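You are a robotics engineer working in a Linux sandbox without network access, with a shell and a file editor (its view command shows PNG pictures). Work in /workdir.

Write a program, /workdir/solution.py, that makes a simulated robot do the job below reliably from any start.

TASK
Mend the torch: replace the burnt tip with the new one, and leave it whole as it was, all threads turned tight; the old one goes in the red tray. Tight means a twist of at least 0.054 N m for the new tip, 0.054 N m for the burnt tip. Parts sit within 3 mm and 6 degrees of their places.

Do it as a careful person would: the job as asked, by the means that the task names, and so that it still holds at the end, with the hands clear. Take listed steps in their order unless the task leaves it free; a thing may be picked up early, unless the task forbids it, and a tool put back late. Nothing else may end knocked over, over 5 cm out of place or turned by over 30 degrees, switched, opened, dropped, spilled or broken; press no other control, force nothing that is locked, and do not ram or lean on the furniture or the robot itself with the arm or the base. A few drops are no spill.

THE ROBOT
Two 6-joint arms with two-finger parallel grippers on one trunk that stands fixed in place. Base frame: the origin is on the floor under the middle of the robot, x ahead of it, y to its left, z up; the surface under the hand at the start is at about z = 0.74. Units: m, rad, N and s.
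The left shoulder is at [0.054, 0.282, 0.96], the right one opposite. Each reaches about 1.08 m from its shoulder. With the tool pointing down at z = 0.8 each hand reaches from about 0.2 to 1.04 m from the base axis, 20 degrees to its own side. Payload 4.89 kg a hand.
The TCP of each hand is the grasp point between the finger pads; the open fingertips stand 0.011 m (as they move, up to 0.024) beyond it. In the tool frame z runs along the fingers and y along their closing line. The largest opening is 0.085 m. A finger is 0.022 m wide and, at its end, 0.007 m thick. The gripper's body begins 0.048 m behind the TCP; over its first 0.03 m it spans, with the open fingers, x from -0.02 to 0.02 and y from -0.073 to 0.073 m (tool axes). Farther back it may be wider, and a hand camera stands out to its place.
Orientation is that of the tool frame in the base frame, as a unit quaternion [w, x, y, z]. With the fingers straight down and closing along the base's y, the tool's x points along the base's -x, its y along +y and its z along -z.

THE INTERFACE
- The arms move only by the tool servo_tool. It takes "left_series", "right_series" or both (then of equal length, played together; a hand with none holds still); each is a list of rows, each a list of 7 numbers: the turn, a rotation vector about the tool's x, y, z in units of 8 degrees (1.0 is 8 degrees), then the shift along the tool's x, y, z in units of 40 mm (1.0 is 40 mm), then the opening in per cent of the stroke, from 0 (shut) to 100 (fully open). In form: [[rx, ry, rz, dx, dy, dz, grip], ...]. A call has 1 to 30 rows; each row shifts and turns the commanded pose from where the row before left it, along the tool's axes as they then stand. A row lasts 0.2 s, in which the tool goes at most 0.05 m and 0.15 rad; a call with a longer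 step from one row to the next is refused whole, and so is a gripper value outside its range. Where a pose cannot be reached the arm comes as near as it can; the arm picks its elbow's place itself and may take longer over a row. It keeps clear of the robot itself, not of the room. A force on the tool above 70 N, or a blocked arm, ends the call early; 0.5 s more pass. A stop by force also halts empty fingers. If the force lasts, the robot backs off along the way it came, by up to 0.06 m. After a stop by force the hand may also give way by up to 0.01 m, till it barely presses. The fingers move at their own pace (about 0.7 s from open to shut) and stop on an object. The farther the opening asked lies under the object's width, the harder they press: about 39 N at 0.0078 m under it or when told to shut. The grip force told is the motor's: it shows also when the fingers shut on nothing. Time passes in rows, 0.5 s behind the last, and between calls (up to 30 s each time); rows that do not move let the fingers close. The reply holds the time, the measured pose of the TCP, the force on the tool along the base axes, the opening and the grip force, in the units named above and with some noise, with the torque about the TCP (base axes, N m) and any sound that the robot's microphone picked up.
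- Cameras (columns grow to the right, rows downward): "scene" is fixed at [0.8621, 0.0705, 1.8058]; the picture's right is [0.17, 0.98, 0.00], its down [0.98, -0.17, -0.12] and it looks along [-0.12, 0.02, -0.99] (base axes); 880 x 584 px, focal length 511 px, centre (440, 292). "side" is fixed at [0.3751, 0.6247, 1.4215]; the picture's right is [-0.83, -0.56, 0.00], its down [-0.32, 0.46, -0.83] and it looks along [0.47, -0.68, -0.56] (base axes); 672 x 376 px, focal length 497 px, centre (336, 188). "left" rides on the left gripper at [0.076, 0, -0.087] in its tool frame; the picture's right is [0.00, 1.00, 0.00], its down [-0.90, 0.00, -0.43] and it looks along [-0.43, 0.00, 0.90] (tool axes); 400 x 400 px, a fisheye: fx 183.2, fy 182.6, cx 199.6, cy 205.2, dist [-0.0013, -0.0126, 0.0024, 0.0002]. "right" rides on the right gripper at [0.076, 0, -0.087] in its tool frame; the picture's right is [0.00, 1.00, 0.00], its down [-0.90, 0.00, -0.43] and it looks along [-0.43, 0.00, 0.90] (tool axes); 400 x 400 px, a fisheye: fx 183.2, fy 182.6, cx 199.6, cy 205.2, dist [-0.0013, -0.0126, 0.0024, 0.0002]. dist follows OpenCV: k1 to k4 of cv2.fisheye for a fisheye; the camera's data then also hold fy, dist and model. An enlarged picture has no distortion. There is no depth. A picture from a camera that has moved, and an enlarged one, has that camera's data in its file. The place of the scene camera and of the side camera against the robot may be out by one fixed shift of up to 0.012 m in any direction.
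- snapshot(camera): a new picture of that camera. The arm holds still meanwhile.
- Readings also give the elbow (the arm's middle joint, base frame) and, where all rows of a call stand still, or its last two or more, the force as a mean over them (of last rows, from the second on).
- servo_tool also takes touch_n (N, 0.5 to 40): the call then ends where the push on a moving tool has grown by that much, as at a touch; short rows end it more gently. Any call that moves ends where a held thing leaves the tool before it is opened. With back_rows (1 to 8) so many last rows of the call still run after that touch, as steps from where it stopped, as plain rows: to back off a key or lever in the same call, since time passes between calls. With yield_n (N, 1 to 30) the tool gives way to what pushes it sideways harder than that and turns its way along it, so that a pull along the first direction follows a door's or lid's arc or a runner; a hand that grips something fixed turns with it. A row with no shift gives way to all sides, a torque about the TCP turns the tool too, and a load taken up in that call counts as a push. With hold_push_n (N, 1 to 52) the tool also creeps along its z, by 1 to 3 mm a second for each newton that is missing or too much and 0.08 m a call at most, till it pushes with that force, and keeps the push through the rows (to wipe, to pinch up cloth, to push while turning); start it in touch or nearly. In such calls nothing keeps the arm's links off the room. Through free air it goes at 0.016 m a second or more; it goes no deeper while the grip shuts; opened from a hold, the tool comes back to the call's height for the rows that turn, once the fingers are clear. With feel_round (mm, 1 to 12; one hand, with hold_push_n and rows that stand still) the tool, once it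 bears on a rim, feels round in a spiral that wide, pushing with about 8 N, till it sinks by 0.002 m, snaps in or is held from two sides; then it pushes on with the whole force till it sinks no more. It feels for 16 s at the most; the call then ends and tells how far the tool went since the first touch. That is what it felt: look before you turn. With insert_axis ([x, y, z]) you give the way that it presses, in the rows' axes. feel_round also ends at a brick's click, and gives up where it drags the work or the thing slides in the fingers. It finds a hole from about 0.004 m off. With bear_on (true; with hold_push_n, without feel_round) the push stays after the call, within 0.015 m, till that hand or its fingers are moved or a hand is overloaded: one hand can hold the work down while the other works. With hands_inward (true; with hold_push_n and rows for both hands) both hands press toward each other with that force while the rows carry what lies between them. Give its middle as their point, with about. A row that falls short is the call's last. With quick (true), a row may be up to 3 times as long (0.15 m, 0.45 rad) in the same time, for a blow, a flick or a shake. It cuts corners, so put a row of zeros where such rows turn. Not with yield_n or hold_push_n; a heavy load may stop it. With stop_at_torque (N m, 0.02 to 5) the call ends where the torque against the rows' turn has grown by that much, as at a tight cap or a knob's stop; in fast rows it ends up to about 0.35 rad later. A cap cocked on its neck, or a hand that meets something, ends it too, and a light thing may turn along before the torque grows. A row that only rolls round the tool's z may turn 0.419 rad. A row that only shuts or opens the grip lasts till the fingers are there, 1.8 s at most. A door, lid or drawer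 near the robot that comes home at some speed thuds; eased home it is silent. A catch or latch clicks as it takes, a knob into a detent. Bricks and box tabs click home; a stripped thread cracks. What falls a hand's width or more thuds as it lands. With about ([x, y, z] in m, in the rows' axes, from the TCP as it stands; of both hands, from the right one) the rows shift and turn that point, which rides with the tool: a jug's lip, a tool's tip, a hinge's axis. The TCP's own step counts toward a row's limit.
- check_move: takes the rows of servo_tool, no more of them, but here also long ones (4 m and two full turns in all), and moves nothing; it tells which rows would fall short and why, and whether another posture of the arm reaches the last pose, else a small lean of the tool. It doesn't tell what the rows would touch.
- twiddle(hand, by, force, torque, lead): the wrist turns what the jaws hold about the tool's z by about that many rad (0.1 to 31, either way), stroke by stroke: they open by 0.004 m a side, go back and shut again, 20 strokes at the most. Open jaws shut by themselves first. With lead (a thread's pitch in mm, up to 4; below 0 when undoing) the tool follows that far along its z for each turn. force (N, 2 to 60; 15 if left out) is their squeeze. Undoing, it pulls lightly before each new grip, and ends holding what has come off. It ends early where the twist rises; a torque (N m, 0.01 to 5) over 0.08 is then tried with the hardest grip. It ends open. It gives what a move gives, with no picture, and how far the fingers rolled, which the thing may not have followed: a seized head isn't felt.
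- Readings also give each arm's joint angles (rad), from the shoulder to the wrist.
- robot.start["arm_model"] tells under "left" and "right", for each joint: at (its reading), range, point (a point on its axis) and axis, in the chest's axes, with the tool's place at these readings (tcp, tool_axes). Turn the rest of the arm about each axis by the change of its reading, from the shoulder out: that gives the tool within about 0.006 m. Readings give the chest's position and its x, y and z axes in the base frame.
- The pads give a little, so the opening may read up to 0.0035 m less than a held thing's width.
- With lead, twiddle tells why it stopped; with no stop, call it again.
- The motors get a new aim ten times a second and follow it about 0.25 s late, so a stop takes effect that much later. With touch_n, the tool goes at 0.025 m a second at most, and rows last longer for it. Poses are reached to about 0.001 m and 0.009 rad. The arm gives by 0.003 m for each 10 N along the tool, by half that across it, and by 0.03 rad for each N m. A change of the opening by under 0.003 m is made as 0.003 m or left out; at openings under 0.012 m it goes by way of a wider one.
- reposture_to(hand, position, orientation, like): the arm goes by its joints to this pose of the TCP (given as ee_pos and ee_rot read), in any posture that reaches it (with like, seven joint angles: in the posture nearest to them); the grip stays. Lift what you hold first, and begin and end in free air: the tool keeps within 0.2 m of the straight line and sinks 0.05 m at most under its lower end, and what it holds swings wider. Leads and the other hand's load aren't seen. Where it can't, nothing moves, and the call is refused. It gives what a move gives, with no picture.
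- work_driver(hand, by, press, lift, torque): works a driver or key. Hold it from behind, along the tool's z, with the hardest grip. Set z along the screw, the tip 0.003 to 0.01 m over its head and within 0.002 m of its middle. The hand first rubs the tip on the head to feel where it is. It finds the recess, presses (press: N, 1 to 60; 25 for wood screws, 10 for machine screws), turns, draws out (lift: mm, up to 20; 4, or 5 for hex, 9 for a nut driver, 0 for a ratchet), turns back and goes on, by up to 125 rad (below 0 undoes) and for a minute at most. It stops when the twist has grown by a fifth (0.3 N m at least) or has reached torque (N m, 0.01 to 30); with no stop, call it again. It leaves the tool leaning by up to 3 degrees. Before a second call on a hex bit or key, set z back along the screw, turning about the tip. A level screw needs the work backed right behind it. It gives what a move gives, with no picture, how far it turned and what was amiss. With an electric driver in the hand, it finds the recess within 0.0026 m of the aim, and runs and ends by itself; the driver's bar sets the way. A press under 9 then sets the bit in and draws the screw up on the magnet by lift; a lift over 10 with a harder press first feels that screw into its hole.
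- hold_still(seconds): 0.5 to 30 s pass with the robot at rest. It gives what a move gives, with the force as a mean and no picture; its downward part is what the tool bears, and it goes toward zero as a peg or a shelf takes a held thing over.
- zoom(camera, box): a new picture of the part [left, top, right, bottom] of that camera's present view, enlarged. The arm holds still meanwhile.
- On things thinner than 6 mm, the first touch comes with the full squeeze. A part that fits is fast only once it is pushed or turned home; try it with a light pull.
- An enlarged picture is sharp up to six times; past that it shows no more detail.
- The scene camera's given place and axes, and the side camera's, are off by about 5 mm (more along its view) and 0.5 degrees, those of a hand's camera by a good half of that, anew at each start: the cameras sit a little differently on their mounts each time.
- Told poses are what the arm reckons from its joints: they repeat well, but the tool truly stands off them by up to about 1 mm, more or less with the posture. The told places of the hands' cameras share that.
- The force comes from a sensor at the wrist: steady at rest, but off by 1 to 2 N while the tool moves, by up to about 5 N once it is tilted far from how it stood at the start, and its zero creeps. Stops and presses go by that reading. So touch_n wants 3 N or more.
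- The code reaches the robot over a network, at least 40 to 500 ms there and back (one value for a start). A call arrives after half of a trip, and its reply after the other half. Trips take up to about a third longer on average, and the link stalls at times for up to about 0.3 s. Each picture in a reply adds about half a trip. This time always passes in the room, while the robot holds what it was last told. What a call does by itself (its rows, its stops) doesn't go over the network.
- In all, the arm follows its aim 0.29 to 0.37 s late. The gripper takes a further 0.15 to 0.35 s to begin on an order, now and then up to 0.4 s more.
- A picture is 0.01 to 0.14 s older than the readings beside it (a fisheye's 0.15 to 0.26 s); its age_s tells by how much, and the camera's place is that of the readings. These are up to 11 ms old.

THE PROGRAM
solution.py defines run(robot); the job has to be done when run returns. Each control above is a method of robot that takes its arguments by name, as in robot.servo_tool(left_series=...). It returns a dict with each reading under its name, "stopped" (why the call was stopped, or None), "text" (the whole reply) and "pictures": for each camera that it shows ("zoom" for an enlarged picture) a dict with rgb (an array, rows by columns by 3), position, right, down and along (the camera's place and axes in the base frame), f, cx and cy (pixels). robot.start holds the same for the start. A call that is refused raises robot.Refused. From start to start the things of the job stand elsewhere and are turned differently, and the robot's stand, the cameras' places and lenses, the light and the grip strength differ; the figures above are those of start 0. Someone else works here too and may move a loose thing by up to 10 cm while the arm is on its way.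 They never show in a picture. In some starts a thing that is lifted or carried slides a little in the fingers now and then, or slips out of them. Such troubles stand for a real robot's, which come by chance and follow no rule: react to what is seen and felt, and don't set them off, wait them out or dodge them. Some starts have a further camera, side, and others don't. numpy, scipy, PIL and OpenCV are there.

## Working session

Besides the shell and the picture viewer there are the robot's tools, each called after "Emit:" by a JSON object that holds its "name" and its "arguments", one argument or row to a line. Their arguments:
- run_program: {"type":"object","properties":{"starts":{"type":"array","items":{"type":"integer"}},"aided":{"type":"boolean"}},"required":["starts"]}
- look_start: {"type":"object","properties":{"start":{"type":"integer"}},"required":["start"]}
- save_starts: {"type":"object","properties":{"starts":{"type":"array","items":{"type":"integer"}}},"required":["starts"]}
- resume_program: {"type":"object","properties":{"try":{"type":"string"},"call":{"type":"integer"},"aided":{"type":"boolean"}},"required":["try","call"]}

Start 0 reads:
time: 0.0
left_ee_pos: [0.4925, 0.2669, 1.1677]
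left_ee_rot: [0.0, 0.0, 1.0, 0.0]
left_contact_force: [0.0, 0.0, 0.0]
left_ft_torque: [0.0, 0.0, 0.0]
left_finger_gap: 0.0853
left_grip_force: 0.1
left_joint angles: [0.044, -0.124, 0.0, 1.623, 1.499, 1.571, 0.042]
left_elbow: [0.0081, 0.4152, 1.3821]
right_ee_pos: [0.6091, -0.2018, 1.1233]
right_ee_rot: [0.0, 0.0, 1.0, 0.0]
right_contact_force: [0.0, 0.0, 0.0]
right_ft_torque: [0.0, 0.0, 0.0]
right_finger_gap: 0.0853
right_grip_force: 0.1
right_joint angles: [0.15, 0.199, 0.0, 1.401, 1.6, 1.571, 0.15]
right_elbow: [0.1421, -0.4008, 1.377]
chest position: [-0.0001, 0.0, 0.96]
chest axes: [[1.0, -0.0002, 0.0], [0.0002, 1.0, 0.0], [0.0, 0.0, 1.0]]
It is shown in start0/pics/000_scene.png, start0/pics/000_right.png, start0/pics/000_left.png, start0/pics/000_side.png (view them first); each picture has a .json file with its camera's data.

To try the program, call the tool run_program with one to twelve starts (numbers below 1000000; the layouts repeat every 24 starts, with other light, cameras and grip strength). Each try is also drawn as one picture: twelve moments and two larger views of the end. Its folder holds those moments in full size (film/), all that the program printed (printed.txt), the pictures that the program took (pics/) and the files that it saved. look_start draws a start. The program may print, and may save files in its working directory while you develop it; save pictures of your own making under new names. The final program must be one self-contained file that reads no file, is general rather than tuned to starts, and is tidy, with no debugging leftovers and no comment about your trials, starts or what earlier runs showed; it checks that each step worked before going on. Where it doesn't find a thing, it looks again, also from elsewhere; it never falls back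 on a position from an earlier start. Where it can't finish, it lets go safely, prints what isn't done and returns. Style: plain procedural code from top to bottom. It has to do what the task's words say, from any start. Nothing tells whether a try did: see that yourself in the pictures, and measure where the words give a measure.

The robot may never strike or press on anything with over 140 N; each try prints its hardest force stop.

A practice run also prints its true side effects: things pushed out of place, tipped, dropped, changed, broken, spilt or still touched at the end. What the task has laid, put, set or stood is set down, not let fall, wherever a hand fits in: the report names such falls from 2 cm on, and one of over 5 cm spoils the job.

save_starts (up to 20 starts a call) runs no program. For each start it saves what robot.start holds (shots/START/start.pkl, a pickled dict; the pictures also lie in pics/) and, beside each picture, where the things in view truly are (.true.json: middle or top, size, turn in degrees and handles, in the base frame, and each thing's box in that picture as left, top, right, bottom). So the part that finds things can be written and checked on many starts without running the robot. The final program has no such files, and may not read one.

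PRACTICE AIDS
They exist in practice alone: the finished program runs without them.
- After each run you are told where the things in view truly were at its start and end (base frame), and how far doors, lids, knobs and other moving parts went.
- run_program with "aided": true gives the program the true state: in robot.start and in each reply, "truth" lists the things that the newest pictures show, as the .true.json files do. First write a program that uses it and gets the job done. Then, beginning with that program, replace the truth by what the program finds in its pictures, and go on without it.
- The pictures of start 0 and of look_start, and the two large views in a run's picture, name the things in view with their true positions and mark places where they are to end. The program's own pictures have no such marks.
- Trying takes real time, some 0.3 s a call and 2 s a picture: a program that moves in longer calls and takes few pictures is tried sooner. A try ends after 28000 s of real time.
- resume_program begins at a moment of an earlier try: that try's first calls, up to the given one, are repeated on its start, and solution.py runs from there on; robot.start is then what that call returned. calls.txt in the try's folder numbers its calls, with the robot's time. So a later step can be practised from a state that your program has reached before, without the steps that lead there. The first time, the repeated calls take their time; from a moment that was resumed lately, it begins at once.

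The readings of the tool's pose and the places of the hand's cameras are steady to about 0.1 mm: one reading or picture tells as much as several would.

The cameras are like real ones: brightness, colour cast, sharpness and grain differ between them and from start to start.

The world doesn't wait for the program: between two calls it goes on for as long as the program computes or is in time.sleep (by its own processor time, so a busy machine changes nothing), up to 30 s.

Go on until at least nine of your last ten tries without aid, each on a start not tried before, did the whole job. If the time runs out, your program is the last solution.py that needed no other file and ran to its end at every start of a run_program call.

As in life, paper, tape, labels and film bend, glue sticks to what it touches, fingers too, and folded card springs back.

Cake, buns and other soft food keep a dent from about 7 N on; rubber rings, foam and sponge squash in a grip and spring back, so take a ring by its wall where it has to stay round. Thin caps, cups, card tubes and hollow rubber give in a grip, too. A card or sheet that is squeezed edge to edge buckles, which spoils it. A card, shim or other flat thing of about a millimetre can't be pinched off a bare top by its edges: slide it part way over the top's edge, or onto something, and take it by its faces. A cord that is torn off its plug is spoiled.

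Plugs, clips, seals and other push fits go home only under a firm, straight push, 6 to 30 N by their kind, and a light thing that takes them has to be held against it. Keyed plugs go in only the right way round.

```bash
cd /workdir; ls -laR . | head -50; for f in start0/pics/*.json; do echo $f; cat $f; echo; done; nproc; free -g; python3 -c "import cv2, scipy, numpy; print(cv2.__version__, scipy.__version__, numpy.__version__)"; pip list 2>/dev/null
```

```text
.:
total 16
drwxr-xr-x  4 agent agent 4096 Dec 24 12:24 .
drwxr-xr-x 22 root  root  4096 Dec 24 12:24 ..
drwxr-xr-x  2 agent agent 4096 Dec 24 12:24 pics
drwxr-xr-x  3 agent agent 4096 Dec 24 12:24 start0

./pics:
total 8
drwxr-xr-x 2 agent agent 4096 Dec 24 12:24 .
drwxr-xr-x 4 agent agent 4096 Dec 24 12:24 ..

./start0:
total 12
drwxr-xr-x 3 agent agent 4096 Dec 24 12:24 .
drwxr-xr-x 4 agent agent 4096 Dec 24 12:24 ..
drwxr-xr-x 2 agent agent 4096 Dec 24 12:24 pics

./start0/pics:
total 1468
drwxr-xr-x 2 agent agent   4096 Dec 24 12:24 .
drwxr-xr-x 3 agent agent   4096 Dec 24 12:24 ..
-rw-r--r-- 1 agent agent    273 Jan  1  1970 000_left.json
-rw-r--r-- 1 agent agent 217339 Jan  1  1970 000_left.png
-rw-r--r-- 1 agent agent    270 Jan  1  1970 000_right.json
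-rw-r--r-- 1 agent agent 215138 Jan  1  1970 000_right.png
-rw-r--r-- 1 agent agent    195 Jan  1  1970 000_scene.json
-rw-r--r-- 1 agent agent 624268 Jan  1  1970 000_scene.png
-rw-r--r-- 1 agent agent    197 Jan  1  1970 000_side.json
-rw-r--r-- 1 agent agent 410499 Jan  1  1970 000_side.png
start0/pics/000_left.json
{"position": [0.4166, 0.2668, 1.2543], "right": [0.0017, 1.0, -0.001], "down": [0.9031, -0.0011, 0.4295], "along": [0.4295, -0.0016, -0.9031], "f": 183.2, "cx": 199.6, "cy": 205.2, "fy": 182.6, "dist": [-0.0013, -0.0126, 0.0024, 0.0002], "model": "fisheye", "age_s": 0.172}
start0/pics/000_right.json
{"position": [0.5321, -0.202, 1.2097], "right": [0.0012, 1.0, -0.0005], "down": [0.9029, -0.0009, 0.43], "along": [0.43, -0.0009, -0.9029], "f": 183.2, "cx": 199.6, "cy": 205.2, "fy": 182.6, "dist": [-0.0013, -0.0126, 0.0024, 0.0002], "model": "fisheye", "age_s": 0.184}
start0/pics/000_scene.json
{"position": [0.8621, 0.0705, 1.8058], "right": [0.1726, 0.985, 0.0], "down": [0.9779, -0.1714, -0.1198], "along": [-0.118, 0.0207, -0.9928], "f": 510.9, "cx": 440.0, "cy": 292.0, "age_s": 0.026}
start0/pics/000_side.json
{"position": [0.3751, 0.6247, 1.4215], "right": [-0.8252, -0.5649, 0.0], "down": [-0.3167, 0.4626, -0.828], "along": [0.4677, -0.6833, -0.5607], "f": 497.1, "cx": 336.0, "cy": 188.0, "age_s": 0.02}
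2
               total        used        free      shared  buff/cache   available
Mem:               3           0           3           0           0           3
Swap:              0           0           0
4.12.0 1.16.1 2.3.5
```

View /workdir/start0/pics/000_scene.png

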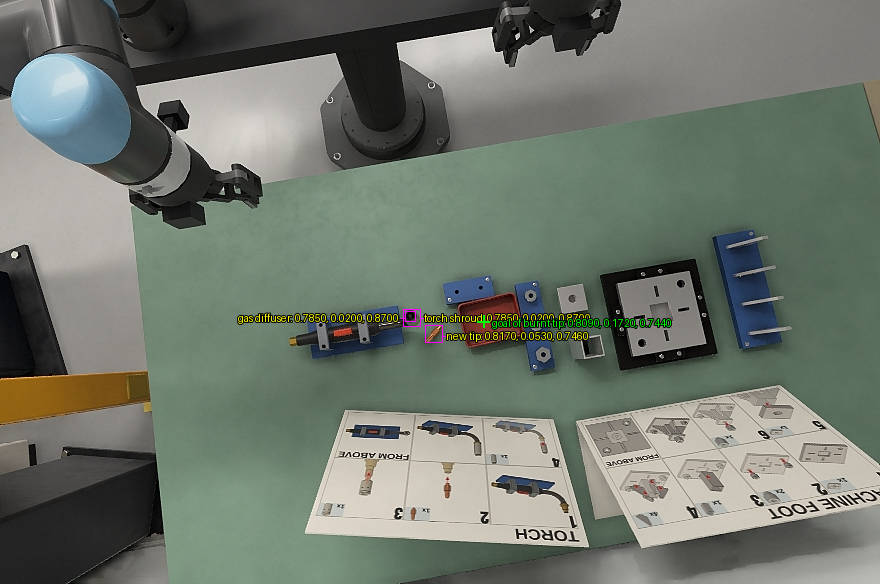

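View /workdir/start0/pics/000_right.png

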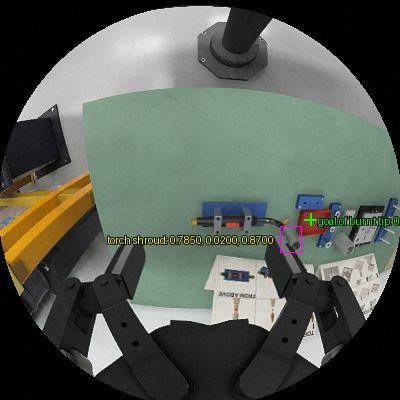

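View /workdir/start0/pics/000_left.png

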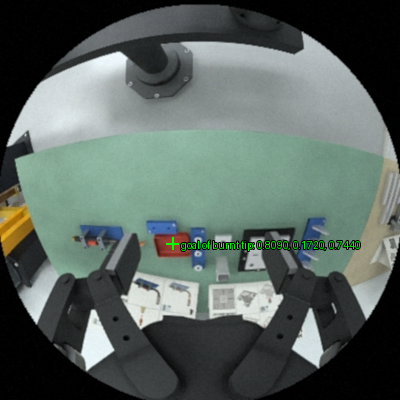

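View /workdir/start0/pics/000_side.png

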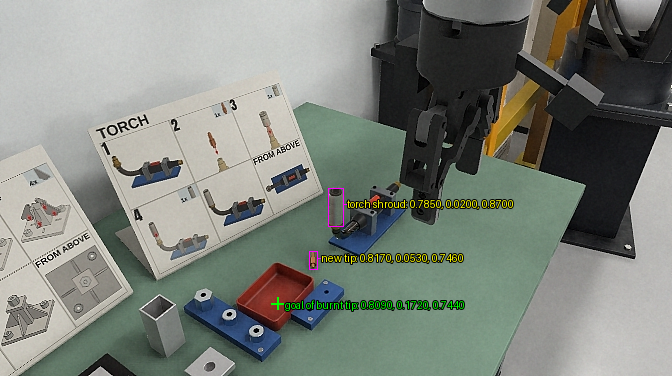

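Emit:
{"name": "save_starts", "arguments": {
  "starts": [0,1,2,3,4,5,6,7,8,9,10,11,12,13,14,15,16,17,18,19]
}}

```text
shots/0: start.pkl, pics/000_scene.true.json, pics/000_right.true.json, pics/000_left.true.json, pics/000_side.true.json
shots/1: start.pkl, pics/000_scene.true.json, pics/000_right.true.json, pics/000_left.true.json, pics/000_side.true.json
shots/2: start.pkl, pics/000_scene.true.json, pics/000_right.true.json, pics/000_left.true.json, pics/000_side.true.json
shots/3: start.pkl, pics/000_scene.true.json, pics/000_right.true.json, pics/000_left.true.json, pics/000_side.true.json
shots/4: start.pkl, pics/000_scene.true.json, pics/000_right.true.json, pics/000_left.true.json, pics/000_side.true.json
shots/5: start.pkl, pics/000_scene.true.json, pics/000_right.true.json, pics/000_left.true.json, pics/000_side.true.json
shots/6: start.pkl, pics/000_scene.true.json, pics/000_right.true.json, pics/000_left.true.json, pics/000_side.true.json
shots/7: start.pkl, pics/000_scene.true.json, pics/000_right.true.json, pics/000_left.true.json, pics/000_side.true.json
shots/8: start.pkl, pics/000_scene.true.json, pics/000_right.true.json, pics/000_left.true.json, pics/000_side.true.json
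shots/9: start.pkl, pics/000_scene.true.json, pics/000_right.true.json, pics/000_left.true.json, pics/000_side.true.json
shots/10: start.pkl, pics/000_scene.true.json, pics/000_right.true.json, pics/000_left.true.json, pics/000_side.true.json
shots/11: start.pkl, pics/000_scene.true.json, pics/000_right.true.json, pics/000_left.true.json, pics/000_side.true.json
shots/12: start.pkl, pics/000_scene.true.json, pics/000_right.true.json, pics/000_left.true.json, pics/000_side.true.json
shots/13: start.pkl, pics/000_scene.true.json, pics/000_right.true.json, pics/000_left.true.json, pics/000_side.true.json
shots/14: start.pkl, pics/000_scene.true.json, pics/000_right.true.json, pics/000_left.true.json, pics/000_side.true.json
shots/15: start.pkl, pics/000_scene.true.json, pics/000_right.true.json, pics/000_left.true.json, pics/000_side.true.json
shots/16: start.pkl, pics/000_scene.true.json, pics/000_right.true.json, pics/000_left.true.json, pics/000_side.true.json
shots/17: start.pkl, pics/000_scene.true.json, pics/000_right.true.json, pics/000_left.true.json, pics/000_side.true.json
shots/18: start.pkl, pics/000_scene.true.json, pics/000_right.true.json, pics/000_left.true.json, pics/000_side.true.json
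shots/19: start.pkl, pics/000_scene.true.json, pics/000_right.true.json, pics/000_left.true.json, pics/000_side.true.json
```

Emit:
{"name": "save_starts", "arguments": {
  "starts": [20,21,22,23,24,25,26,27,28,29,30,31,32,33,34,35,36,37,38,39]
}}

```text
shots/20: start.pkl, pics/000_scene.true.json, pics/000_right.true.json, pics/000_left.true.json, pics/000_side.true.json
shots/21: start.pkl, pics/000_scene.true.json, pics/000_right.true.json, pics/000_left.true.json, pics/000_side.true.json
shots/22: start.pkl, pics/000_scene.true.json, pics/000_right.true.json, pics/000_left.true.json, pics/000_side.true.json
shots/23: start.pkl, pics/000_scene.true.json, pics/000_right.true.json, pics/000_left.true.json, pics/000_side.true.json
shots/24: start.pkl, pics/000_scene.true.json, pics/000_right.true.json, pics/000_left.true.json, pics/000_side.true.json
shots/25: start.pkl, pics/000_scene.true.json, pics/000_right.true.json, pics/000_left.true.json, pics/000_side.true.json
shots/26: start.pkl, pics/000_scene.true.json, pics/000_right.true.json, pics/000_left.true.json, pics/000_side.true.json
shots/27: start.pkl, pics/000_scene.true.json, pics/000_right.true.json, pics/000_left.true.json, pics/000_side.true.json
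shots/28: start.pkl, pics/000_scene.true.json, pics/000_right.true.json, pics/000_left.true.json, pics/000_side.true.json
shots/29: start.pkl, pics/000_scene.true.json, pics/000_right.true.json, pics/000_left.true.json, pics/000_side.true.json
shots/30: start.pkl, pics/000_scene.true.json, pics/000_right.true.json, pics/000_left.true.json, pics/000_side.true.json
shots/31: start.pkl, pics/000_scene.true.json, pics/000_right.true.json, pics/000_left.true.json, pics/000_side.true.json
shots/32: start.pkl, pics/000_scene.true.json, pics/000_right.true.json, pics/000_left.true.json, pics/000_side.true.json
shots/33: start.pkl, pics/000_scene.true.json, pics/000_right.true.json, pics/000_left.true.json, pics/000_side.true.json
shots/34: start.pkl, pics/000_scene.true.json, pics/000_right.true.json, pics/000_left.true.json, pics/000_side.true.json
shots/35: start.pkl, pics/000_scene.true.json, pics/000_right.true.json, pics/000_left.true.json, pics/000_side.true.json
shots/36: start.pkl, pics/000_scene.true.json, pics/000_right.true.json, pics/000_left.true.json, pics/000_side.true.json
shots/37: start.pkl, pics/000_scene.true.json, pics/000_right.true.json, pics/000_left.true.json, pics/000_side.true.json
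shots/38: start.pkl, pics/000_scene.true.json, pics/000_right.true.json, pics/000_left.true.json, pics/000_side.true.json
shots/39: start.pkl, pics/000_scene.true.json, pics/000_right.true.json, pics/000_left.true.json, pics/000_side.true.json
```

```bash
cd /workdir; ls shots/0 shots/0/pics; cat shots/0/pics/*.true.json; python3 -c "
import pickle
d=pickle.load(open('shots/0/start.pkl','rb'))
for k,v in d.items():
    if k=='pictures':
        for c,p in v.items(): print(c,{a:(b if a!='rgb' else b.shape) for a,b in p.items()})
    else: print(k,':',v)
"
```

```text
shots/0:
pics
start.pkl

shots/0/pics:
000_left.json
000_left.png
000_left.true.json
000_right.json
000_right.png
000_right.true.json
000_scene.json
000_scene.png
000_scene.true.json
000_side.json
000_side.png
000_side.true.json
{"time_s": 0.0, "things": [{"name": "gas diffuser", "centre": [0.785, 0.02, 0.87], "size": [0.02, 0.02, 0.034], "yaw": -90.0, "tilt": 0, "foot_top_z": [0.853, 0.887]}, {"name": "new tip", "centre": [0.817, 0.053, 0.746], "size": [0.012, 0.014, 0.044], "yaw": -54.0, "tilt": 90, "foot_top_z": [0.74, 0.752]}, {"name": "torch shroud", "centre": [0.785, 0.02, 0.87], "size": [0.027, 0.027, 0.069], "yaw": -90.0, "tilt": 0, "foot_top_z": [0.835, 0.904]}, {"name": "red tray", "top": [0.809, 0.172, 0.744], "size": [0.114, 0.084], "yaw": 93.0}]}{"time_s": 0.0, "things": [{"name": "gas diffuser", "centre": [0.785, 0.02, 0.87], "size": [0.02, 0.02, 0.034], "yaw": -90.0, "tilt": 0, "foot_top_z": [0.853, 0.887]}, {"name": "new tip", "centre": [0.817, 0.053, 0.746], "size": [0.012, 0.014, 0.044], "yaw": -54.0, "tilt": 90, "foot_top_z": [0.74, 0.752]}, {"name": "torch shroud", "centre": [0.785, 0.02, 0.87], "size": [0.027, 0.027, 0.069], "yaw": -90.0, "tilt": 0, "foot_top_z": [0.835, 0.904], "box":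 [280, 226, 301, 252]}, {"name": "red tray", "top": [0.809, 0.172, 0.744], "size": [0.114, 0.084], "yaw": 93.0}]}{"time_s": 0.0, "things": [{"name": "gas diffuser", "centre": [0.785, 0.02, 0.87], "size": [0.02, 0.02, 0.034], "yaw": -90.0, "tilt": 0, "foot_top_z": [0.853, 0.887], "box": [405, 311, 415, 321]}, {"name": "new tip", "centre": [0.817, 0.053, 0.746], "size": [0.012, 0.014, 0.044], "yaw": -54.0, "tilt": 90, "foot_top_z": [0.74, 0.752], "box": [425, 325, 442, 342]}, {"name": "torch shroud", "centre": [0.785, 0.02, 0.87], "size": [0.027, 0.027, 0.069], "yaw": -90.0, "tilt": 0, "foot_top_z": [0.835, 0.904], "box": [403, 309, 420, 326]}, {"name": "red tray", "top": [0.809, 0.172, 0.744], "size": [0.114, 0.084], "yaw": 93.0}]}{"time_s": 0.0, "things": [{"name": "gas diffuser", "centre": [0.785, 0.02, 0.87], "size": [0.02, 0.02, 0.034], "yaw": -90.0, "tilt": 0, "foot_top_z": [0.853, 0.887]}, {"name": "new tip", "centre": [0.817, 0.053, 0.746], "size": [0.012, 0.014, 0.044], "yaw": -54.0, "tilt": 90, "foot_top_z": [0.74, 0.752], "box": [309, 251, 317, 269]}, {"name": "torch shroud", "centre": [0.785, 0.02, 0.87], "size": [0.027, 0.027, 0.069], "yaw": -90.0, "tilt": 0, "foot_top_z": [0.835, 0.904], "box": [328, 188, 343, 226]}, {"name": "red tray", "top": [0.809, 0.172, 0.744], "size": [0.114, 0.084], "yaw": 93.0}]}stopped : None
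text : time: 0.0
left_ee_pos: [0.4925, 0.2669, 1.1677]
left_ee_rot: [0.0, 0.0, 1.0, 0.0]
left_contact_force: [0.0, 0.0, 0.0]
left_ft_torque: [0.0, 0.0, 0.0]
left_finger_gap: 0.0853
left_grip_force: 0.1
left_joint angles: [0.044, -0.124, 0.0, 1.623, 1.499, 1.571, 0.042]
left_elbow: [0.0081, 0.4152, 1.3821]
right_ee_pos: [0.6091, -0.2018, 1.1233]
right_ee_rot: [0.0, 0.0, 1.0, 0.0]
right_contact_force: [0.0, 0.0, 0.0]
right_ft_torque: [0.0, 0.0, 0.0]
right_finger_gap: 0.0853
right_grip_force: 0.1
right_joint angles: [0.15, 0.199, 0.0, 1.401, 1.6, 1.571, 0.15]
right_elbow: [0.1421, -0.4008, 1.377]
chest position: [-0.0001, 0.0, 0.96]
chest axes: [[1.0, -0.0002, 0.0], [0.0002, 1.0, 0.0], [0.0, 0.0, 1.0]]
time : 0.0
left_ee_pos : [0.4925, 0.2669, 1.1677]
left_ee_rot : [0.0, 0.0, 1.0, 0.0]
left_contact_force : [0.0, 0.0, 0.0]
left_ft_torque : [0.0, 0.0, 0.0]
left_finger_gap : 0.0853
left_grip_force : 0.1
left_joint angles : [0.044, -0.124, 0.0, 1.623, 1.499, 1.571, 0.042]
left_elbow : [0.0081, 0.4152, 1.3821]
right_ee_pos : [0.6091, -0.2018, 1.1233]
right_ee_rot : [0.0, 0.0, 1.0, 0.0]
right_contact_force : [0.0, 0.0, 0.0]
right_ft_torque : [0.0, 0.0, 0.0]
right_finger_gap : 0.0853
right_grip_force : 0.1
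right_joint angles : [0.15, 0.199, 0.0, 1.401, 1.6, 1.571, 0.15]
right_elbow : [0.1421, -0.4008, 1.377]
chest position : [-0.0001, 0.0, 0.96]
chest axes : [[1.0, -0.0002, 0.0], [0.0002, 1.0, 0.0], [0.0, 0.0, 1.0]]
scene {'position': array([0.8621, 0.0705, 1.8058]), 'right': array([0.1726, 0.985 , 0.    ]), 'down': array([ 0.9779, -0.1714, -0.1198]), 'along': array([-0.118 ,  0.0207, -0.9928]), 'f': 510.9, 'cx': 440.0, 'cy': 292.0, 'age_s': 0.026, 'rgb': (584, 880, 3)}
right {'position': array([ 0.5321, -0.202 ,  1.2097]), 'right': array([ 1.2e-03,  1.0e+00, -5.0e-04]), 'down': array([ 9.029e-01, -9.000e-04,  4.300e-01]), 'along': array([ 4.300e-01, -9.000e-04, -9.029e-01]), 'f': 183.2, 'cx': 199.6, 'cy': 205.2, 'fy': 182.6, 'dist': array([-0.0013, -0.0126,  0.0024,  0.0002]), 'model': 'fisheye', 'age_s': 0.184, 'rgb': (400, 400, 3)}
left {'position': array([0.4166, 0.2668, 1.2543]), 'right': array([ 0.0017,  1.    , -0.001 ]), 'down': array([ 0.9031, -0.0011,  0.4295]), 'along': array([ 0.4295, -0.0016, -0.9031]), 'f': 183.2, 'cx': 199.6, 'cy': 205.2, 'fy': 182.6, 'dist': array([-0.0013, -0.0126,  0.0024,  0.0002]), 'model': 'fisheye', 'age_s': 0.172, 'rgb': (400, 400, 3)}
side {'position': array([0.3751, 0.6247, 1.4215]), 'right': array([-0.8252, -0.5649,  0.    ]), 'down': array([-0.3167,  0.4626, -0.828 ]), 'along': array([ 0.4677, -0.6833, -0.5607]), 'f': 497.1, 'cx': 336.0, 'cy': 188.0, 'age_s': 0.02, 'rgb': (376, 672, 3)}
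arm_model : {'left': {'at': [0.04311, -0.12305, 0.0, 1.62246, 1.49906, 1.57062, 0.04276], 'range': [[-2.96706, 2.96706], [-1.65806, 1.95477], [0.0, 0.0], [0.03491, 2.86234], [-1.15192, 4.76475], [-2.96706, 2.96706], [-3.05433, 3.05433]], 'point': [[0.06, 0.42, 0.0], [0.0541, 0.2821, 0.0], [0.0541, 0.2821, 0.0], [0.0076, 0.4153, 0.4218], [0.3982, 0.3984, 0.4498], [0.3927, 0.2715, 0.4498], [0.4926, 0.2672, 0.3497]], 'axis': [[0.0, 0.0, -1.0], [0.043, 0.9991, 0.0], [0.0, 0.0, 0.0], [0.043, 0.9991, 0.0], [-0.043, -0.9991, 0.0], [0.9991, -0.043, -0.0003], [0.0003, 0.0002, 1.0]], 'slides': [False, False, False, False, False, False, False], 'tcp': [0.4926, 0.2672, 0.2077], 'tool_axes': [[-1.0, 0.0003, 0.0003], [0.0003, 1.0, -0.0002], [-0.0003, -0.0002, -1.0]]}, 'right': {'at': [0.14975, 0.19809, 0.0, 1.40185, 1.60012, 1.57097, 0.1501], 'range': [[-2.96706, 2.96706], [-1.65806, 1.95477], [0.0, 0.0], [0.03491, 2.86234], [-1.15192, 4.76475], [-2.96706, 2.96706], [-3.05433, 3.05433]], 'point': [[0.06, -0.42, 0.0], [0.0394, -0.2835, 0.0], [0.0394, -0.2835, 0.0], [0.1417, -0.4006, 0.4167], [0.5291, -0.3421, 0.4053], [0.5102, -0.2166, 0.4053], [0.6091, -0.2016, 0.3053]], 'axis': [[0.0, 0.0, 1.0], [-0.1492, 0.9888, 0.0], [0.0, 0.0, 0.0], [-0.1492, 0.9888, 0.0], [0.1492, -0.9888, 0.0], [-0.9888, -0.1492, -0.0003], [0.0003, -0.0001, -1.0]], 'slides': [False, False, False, False, False, False, False], 'tcp': [0.6091, -0.2017, 0.1632], 'tool_axes': [[-1.0, 0.0003, -0.0003], [0.0003, 1.0, -0.0001], [0.0003, -0.0001, -1.0]]}}
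```

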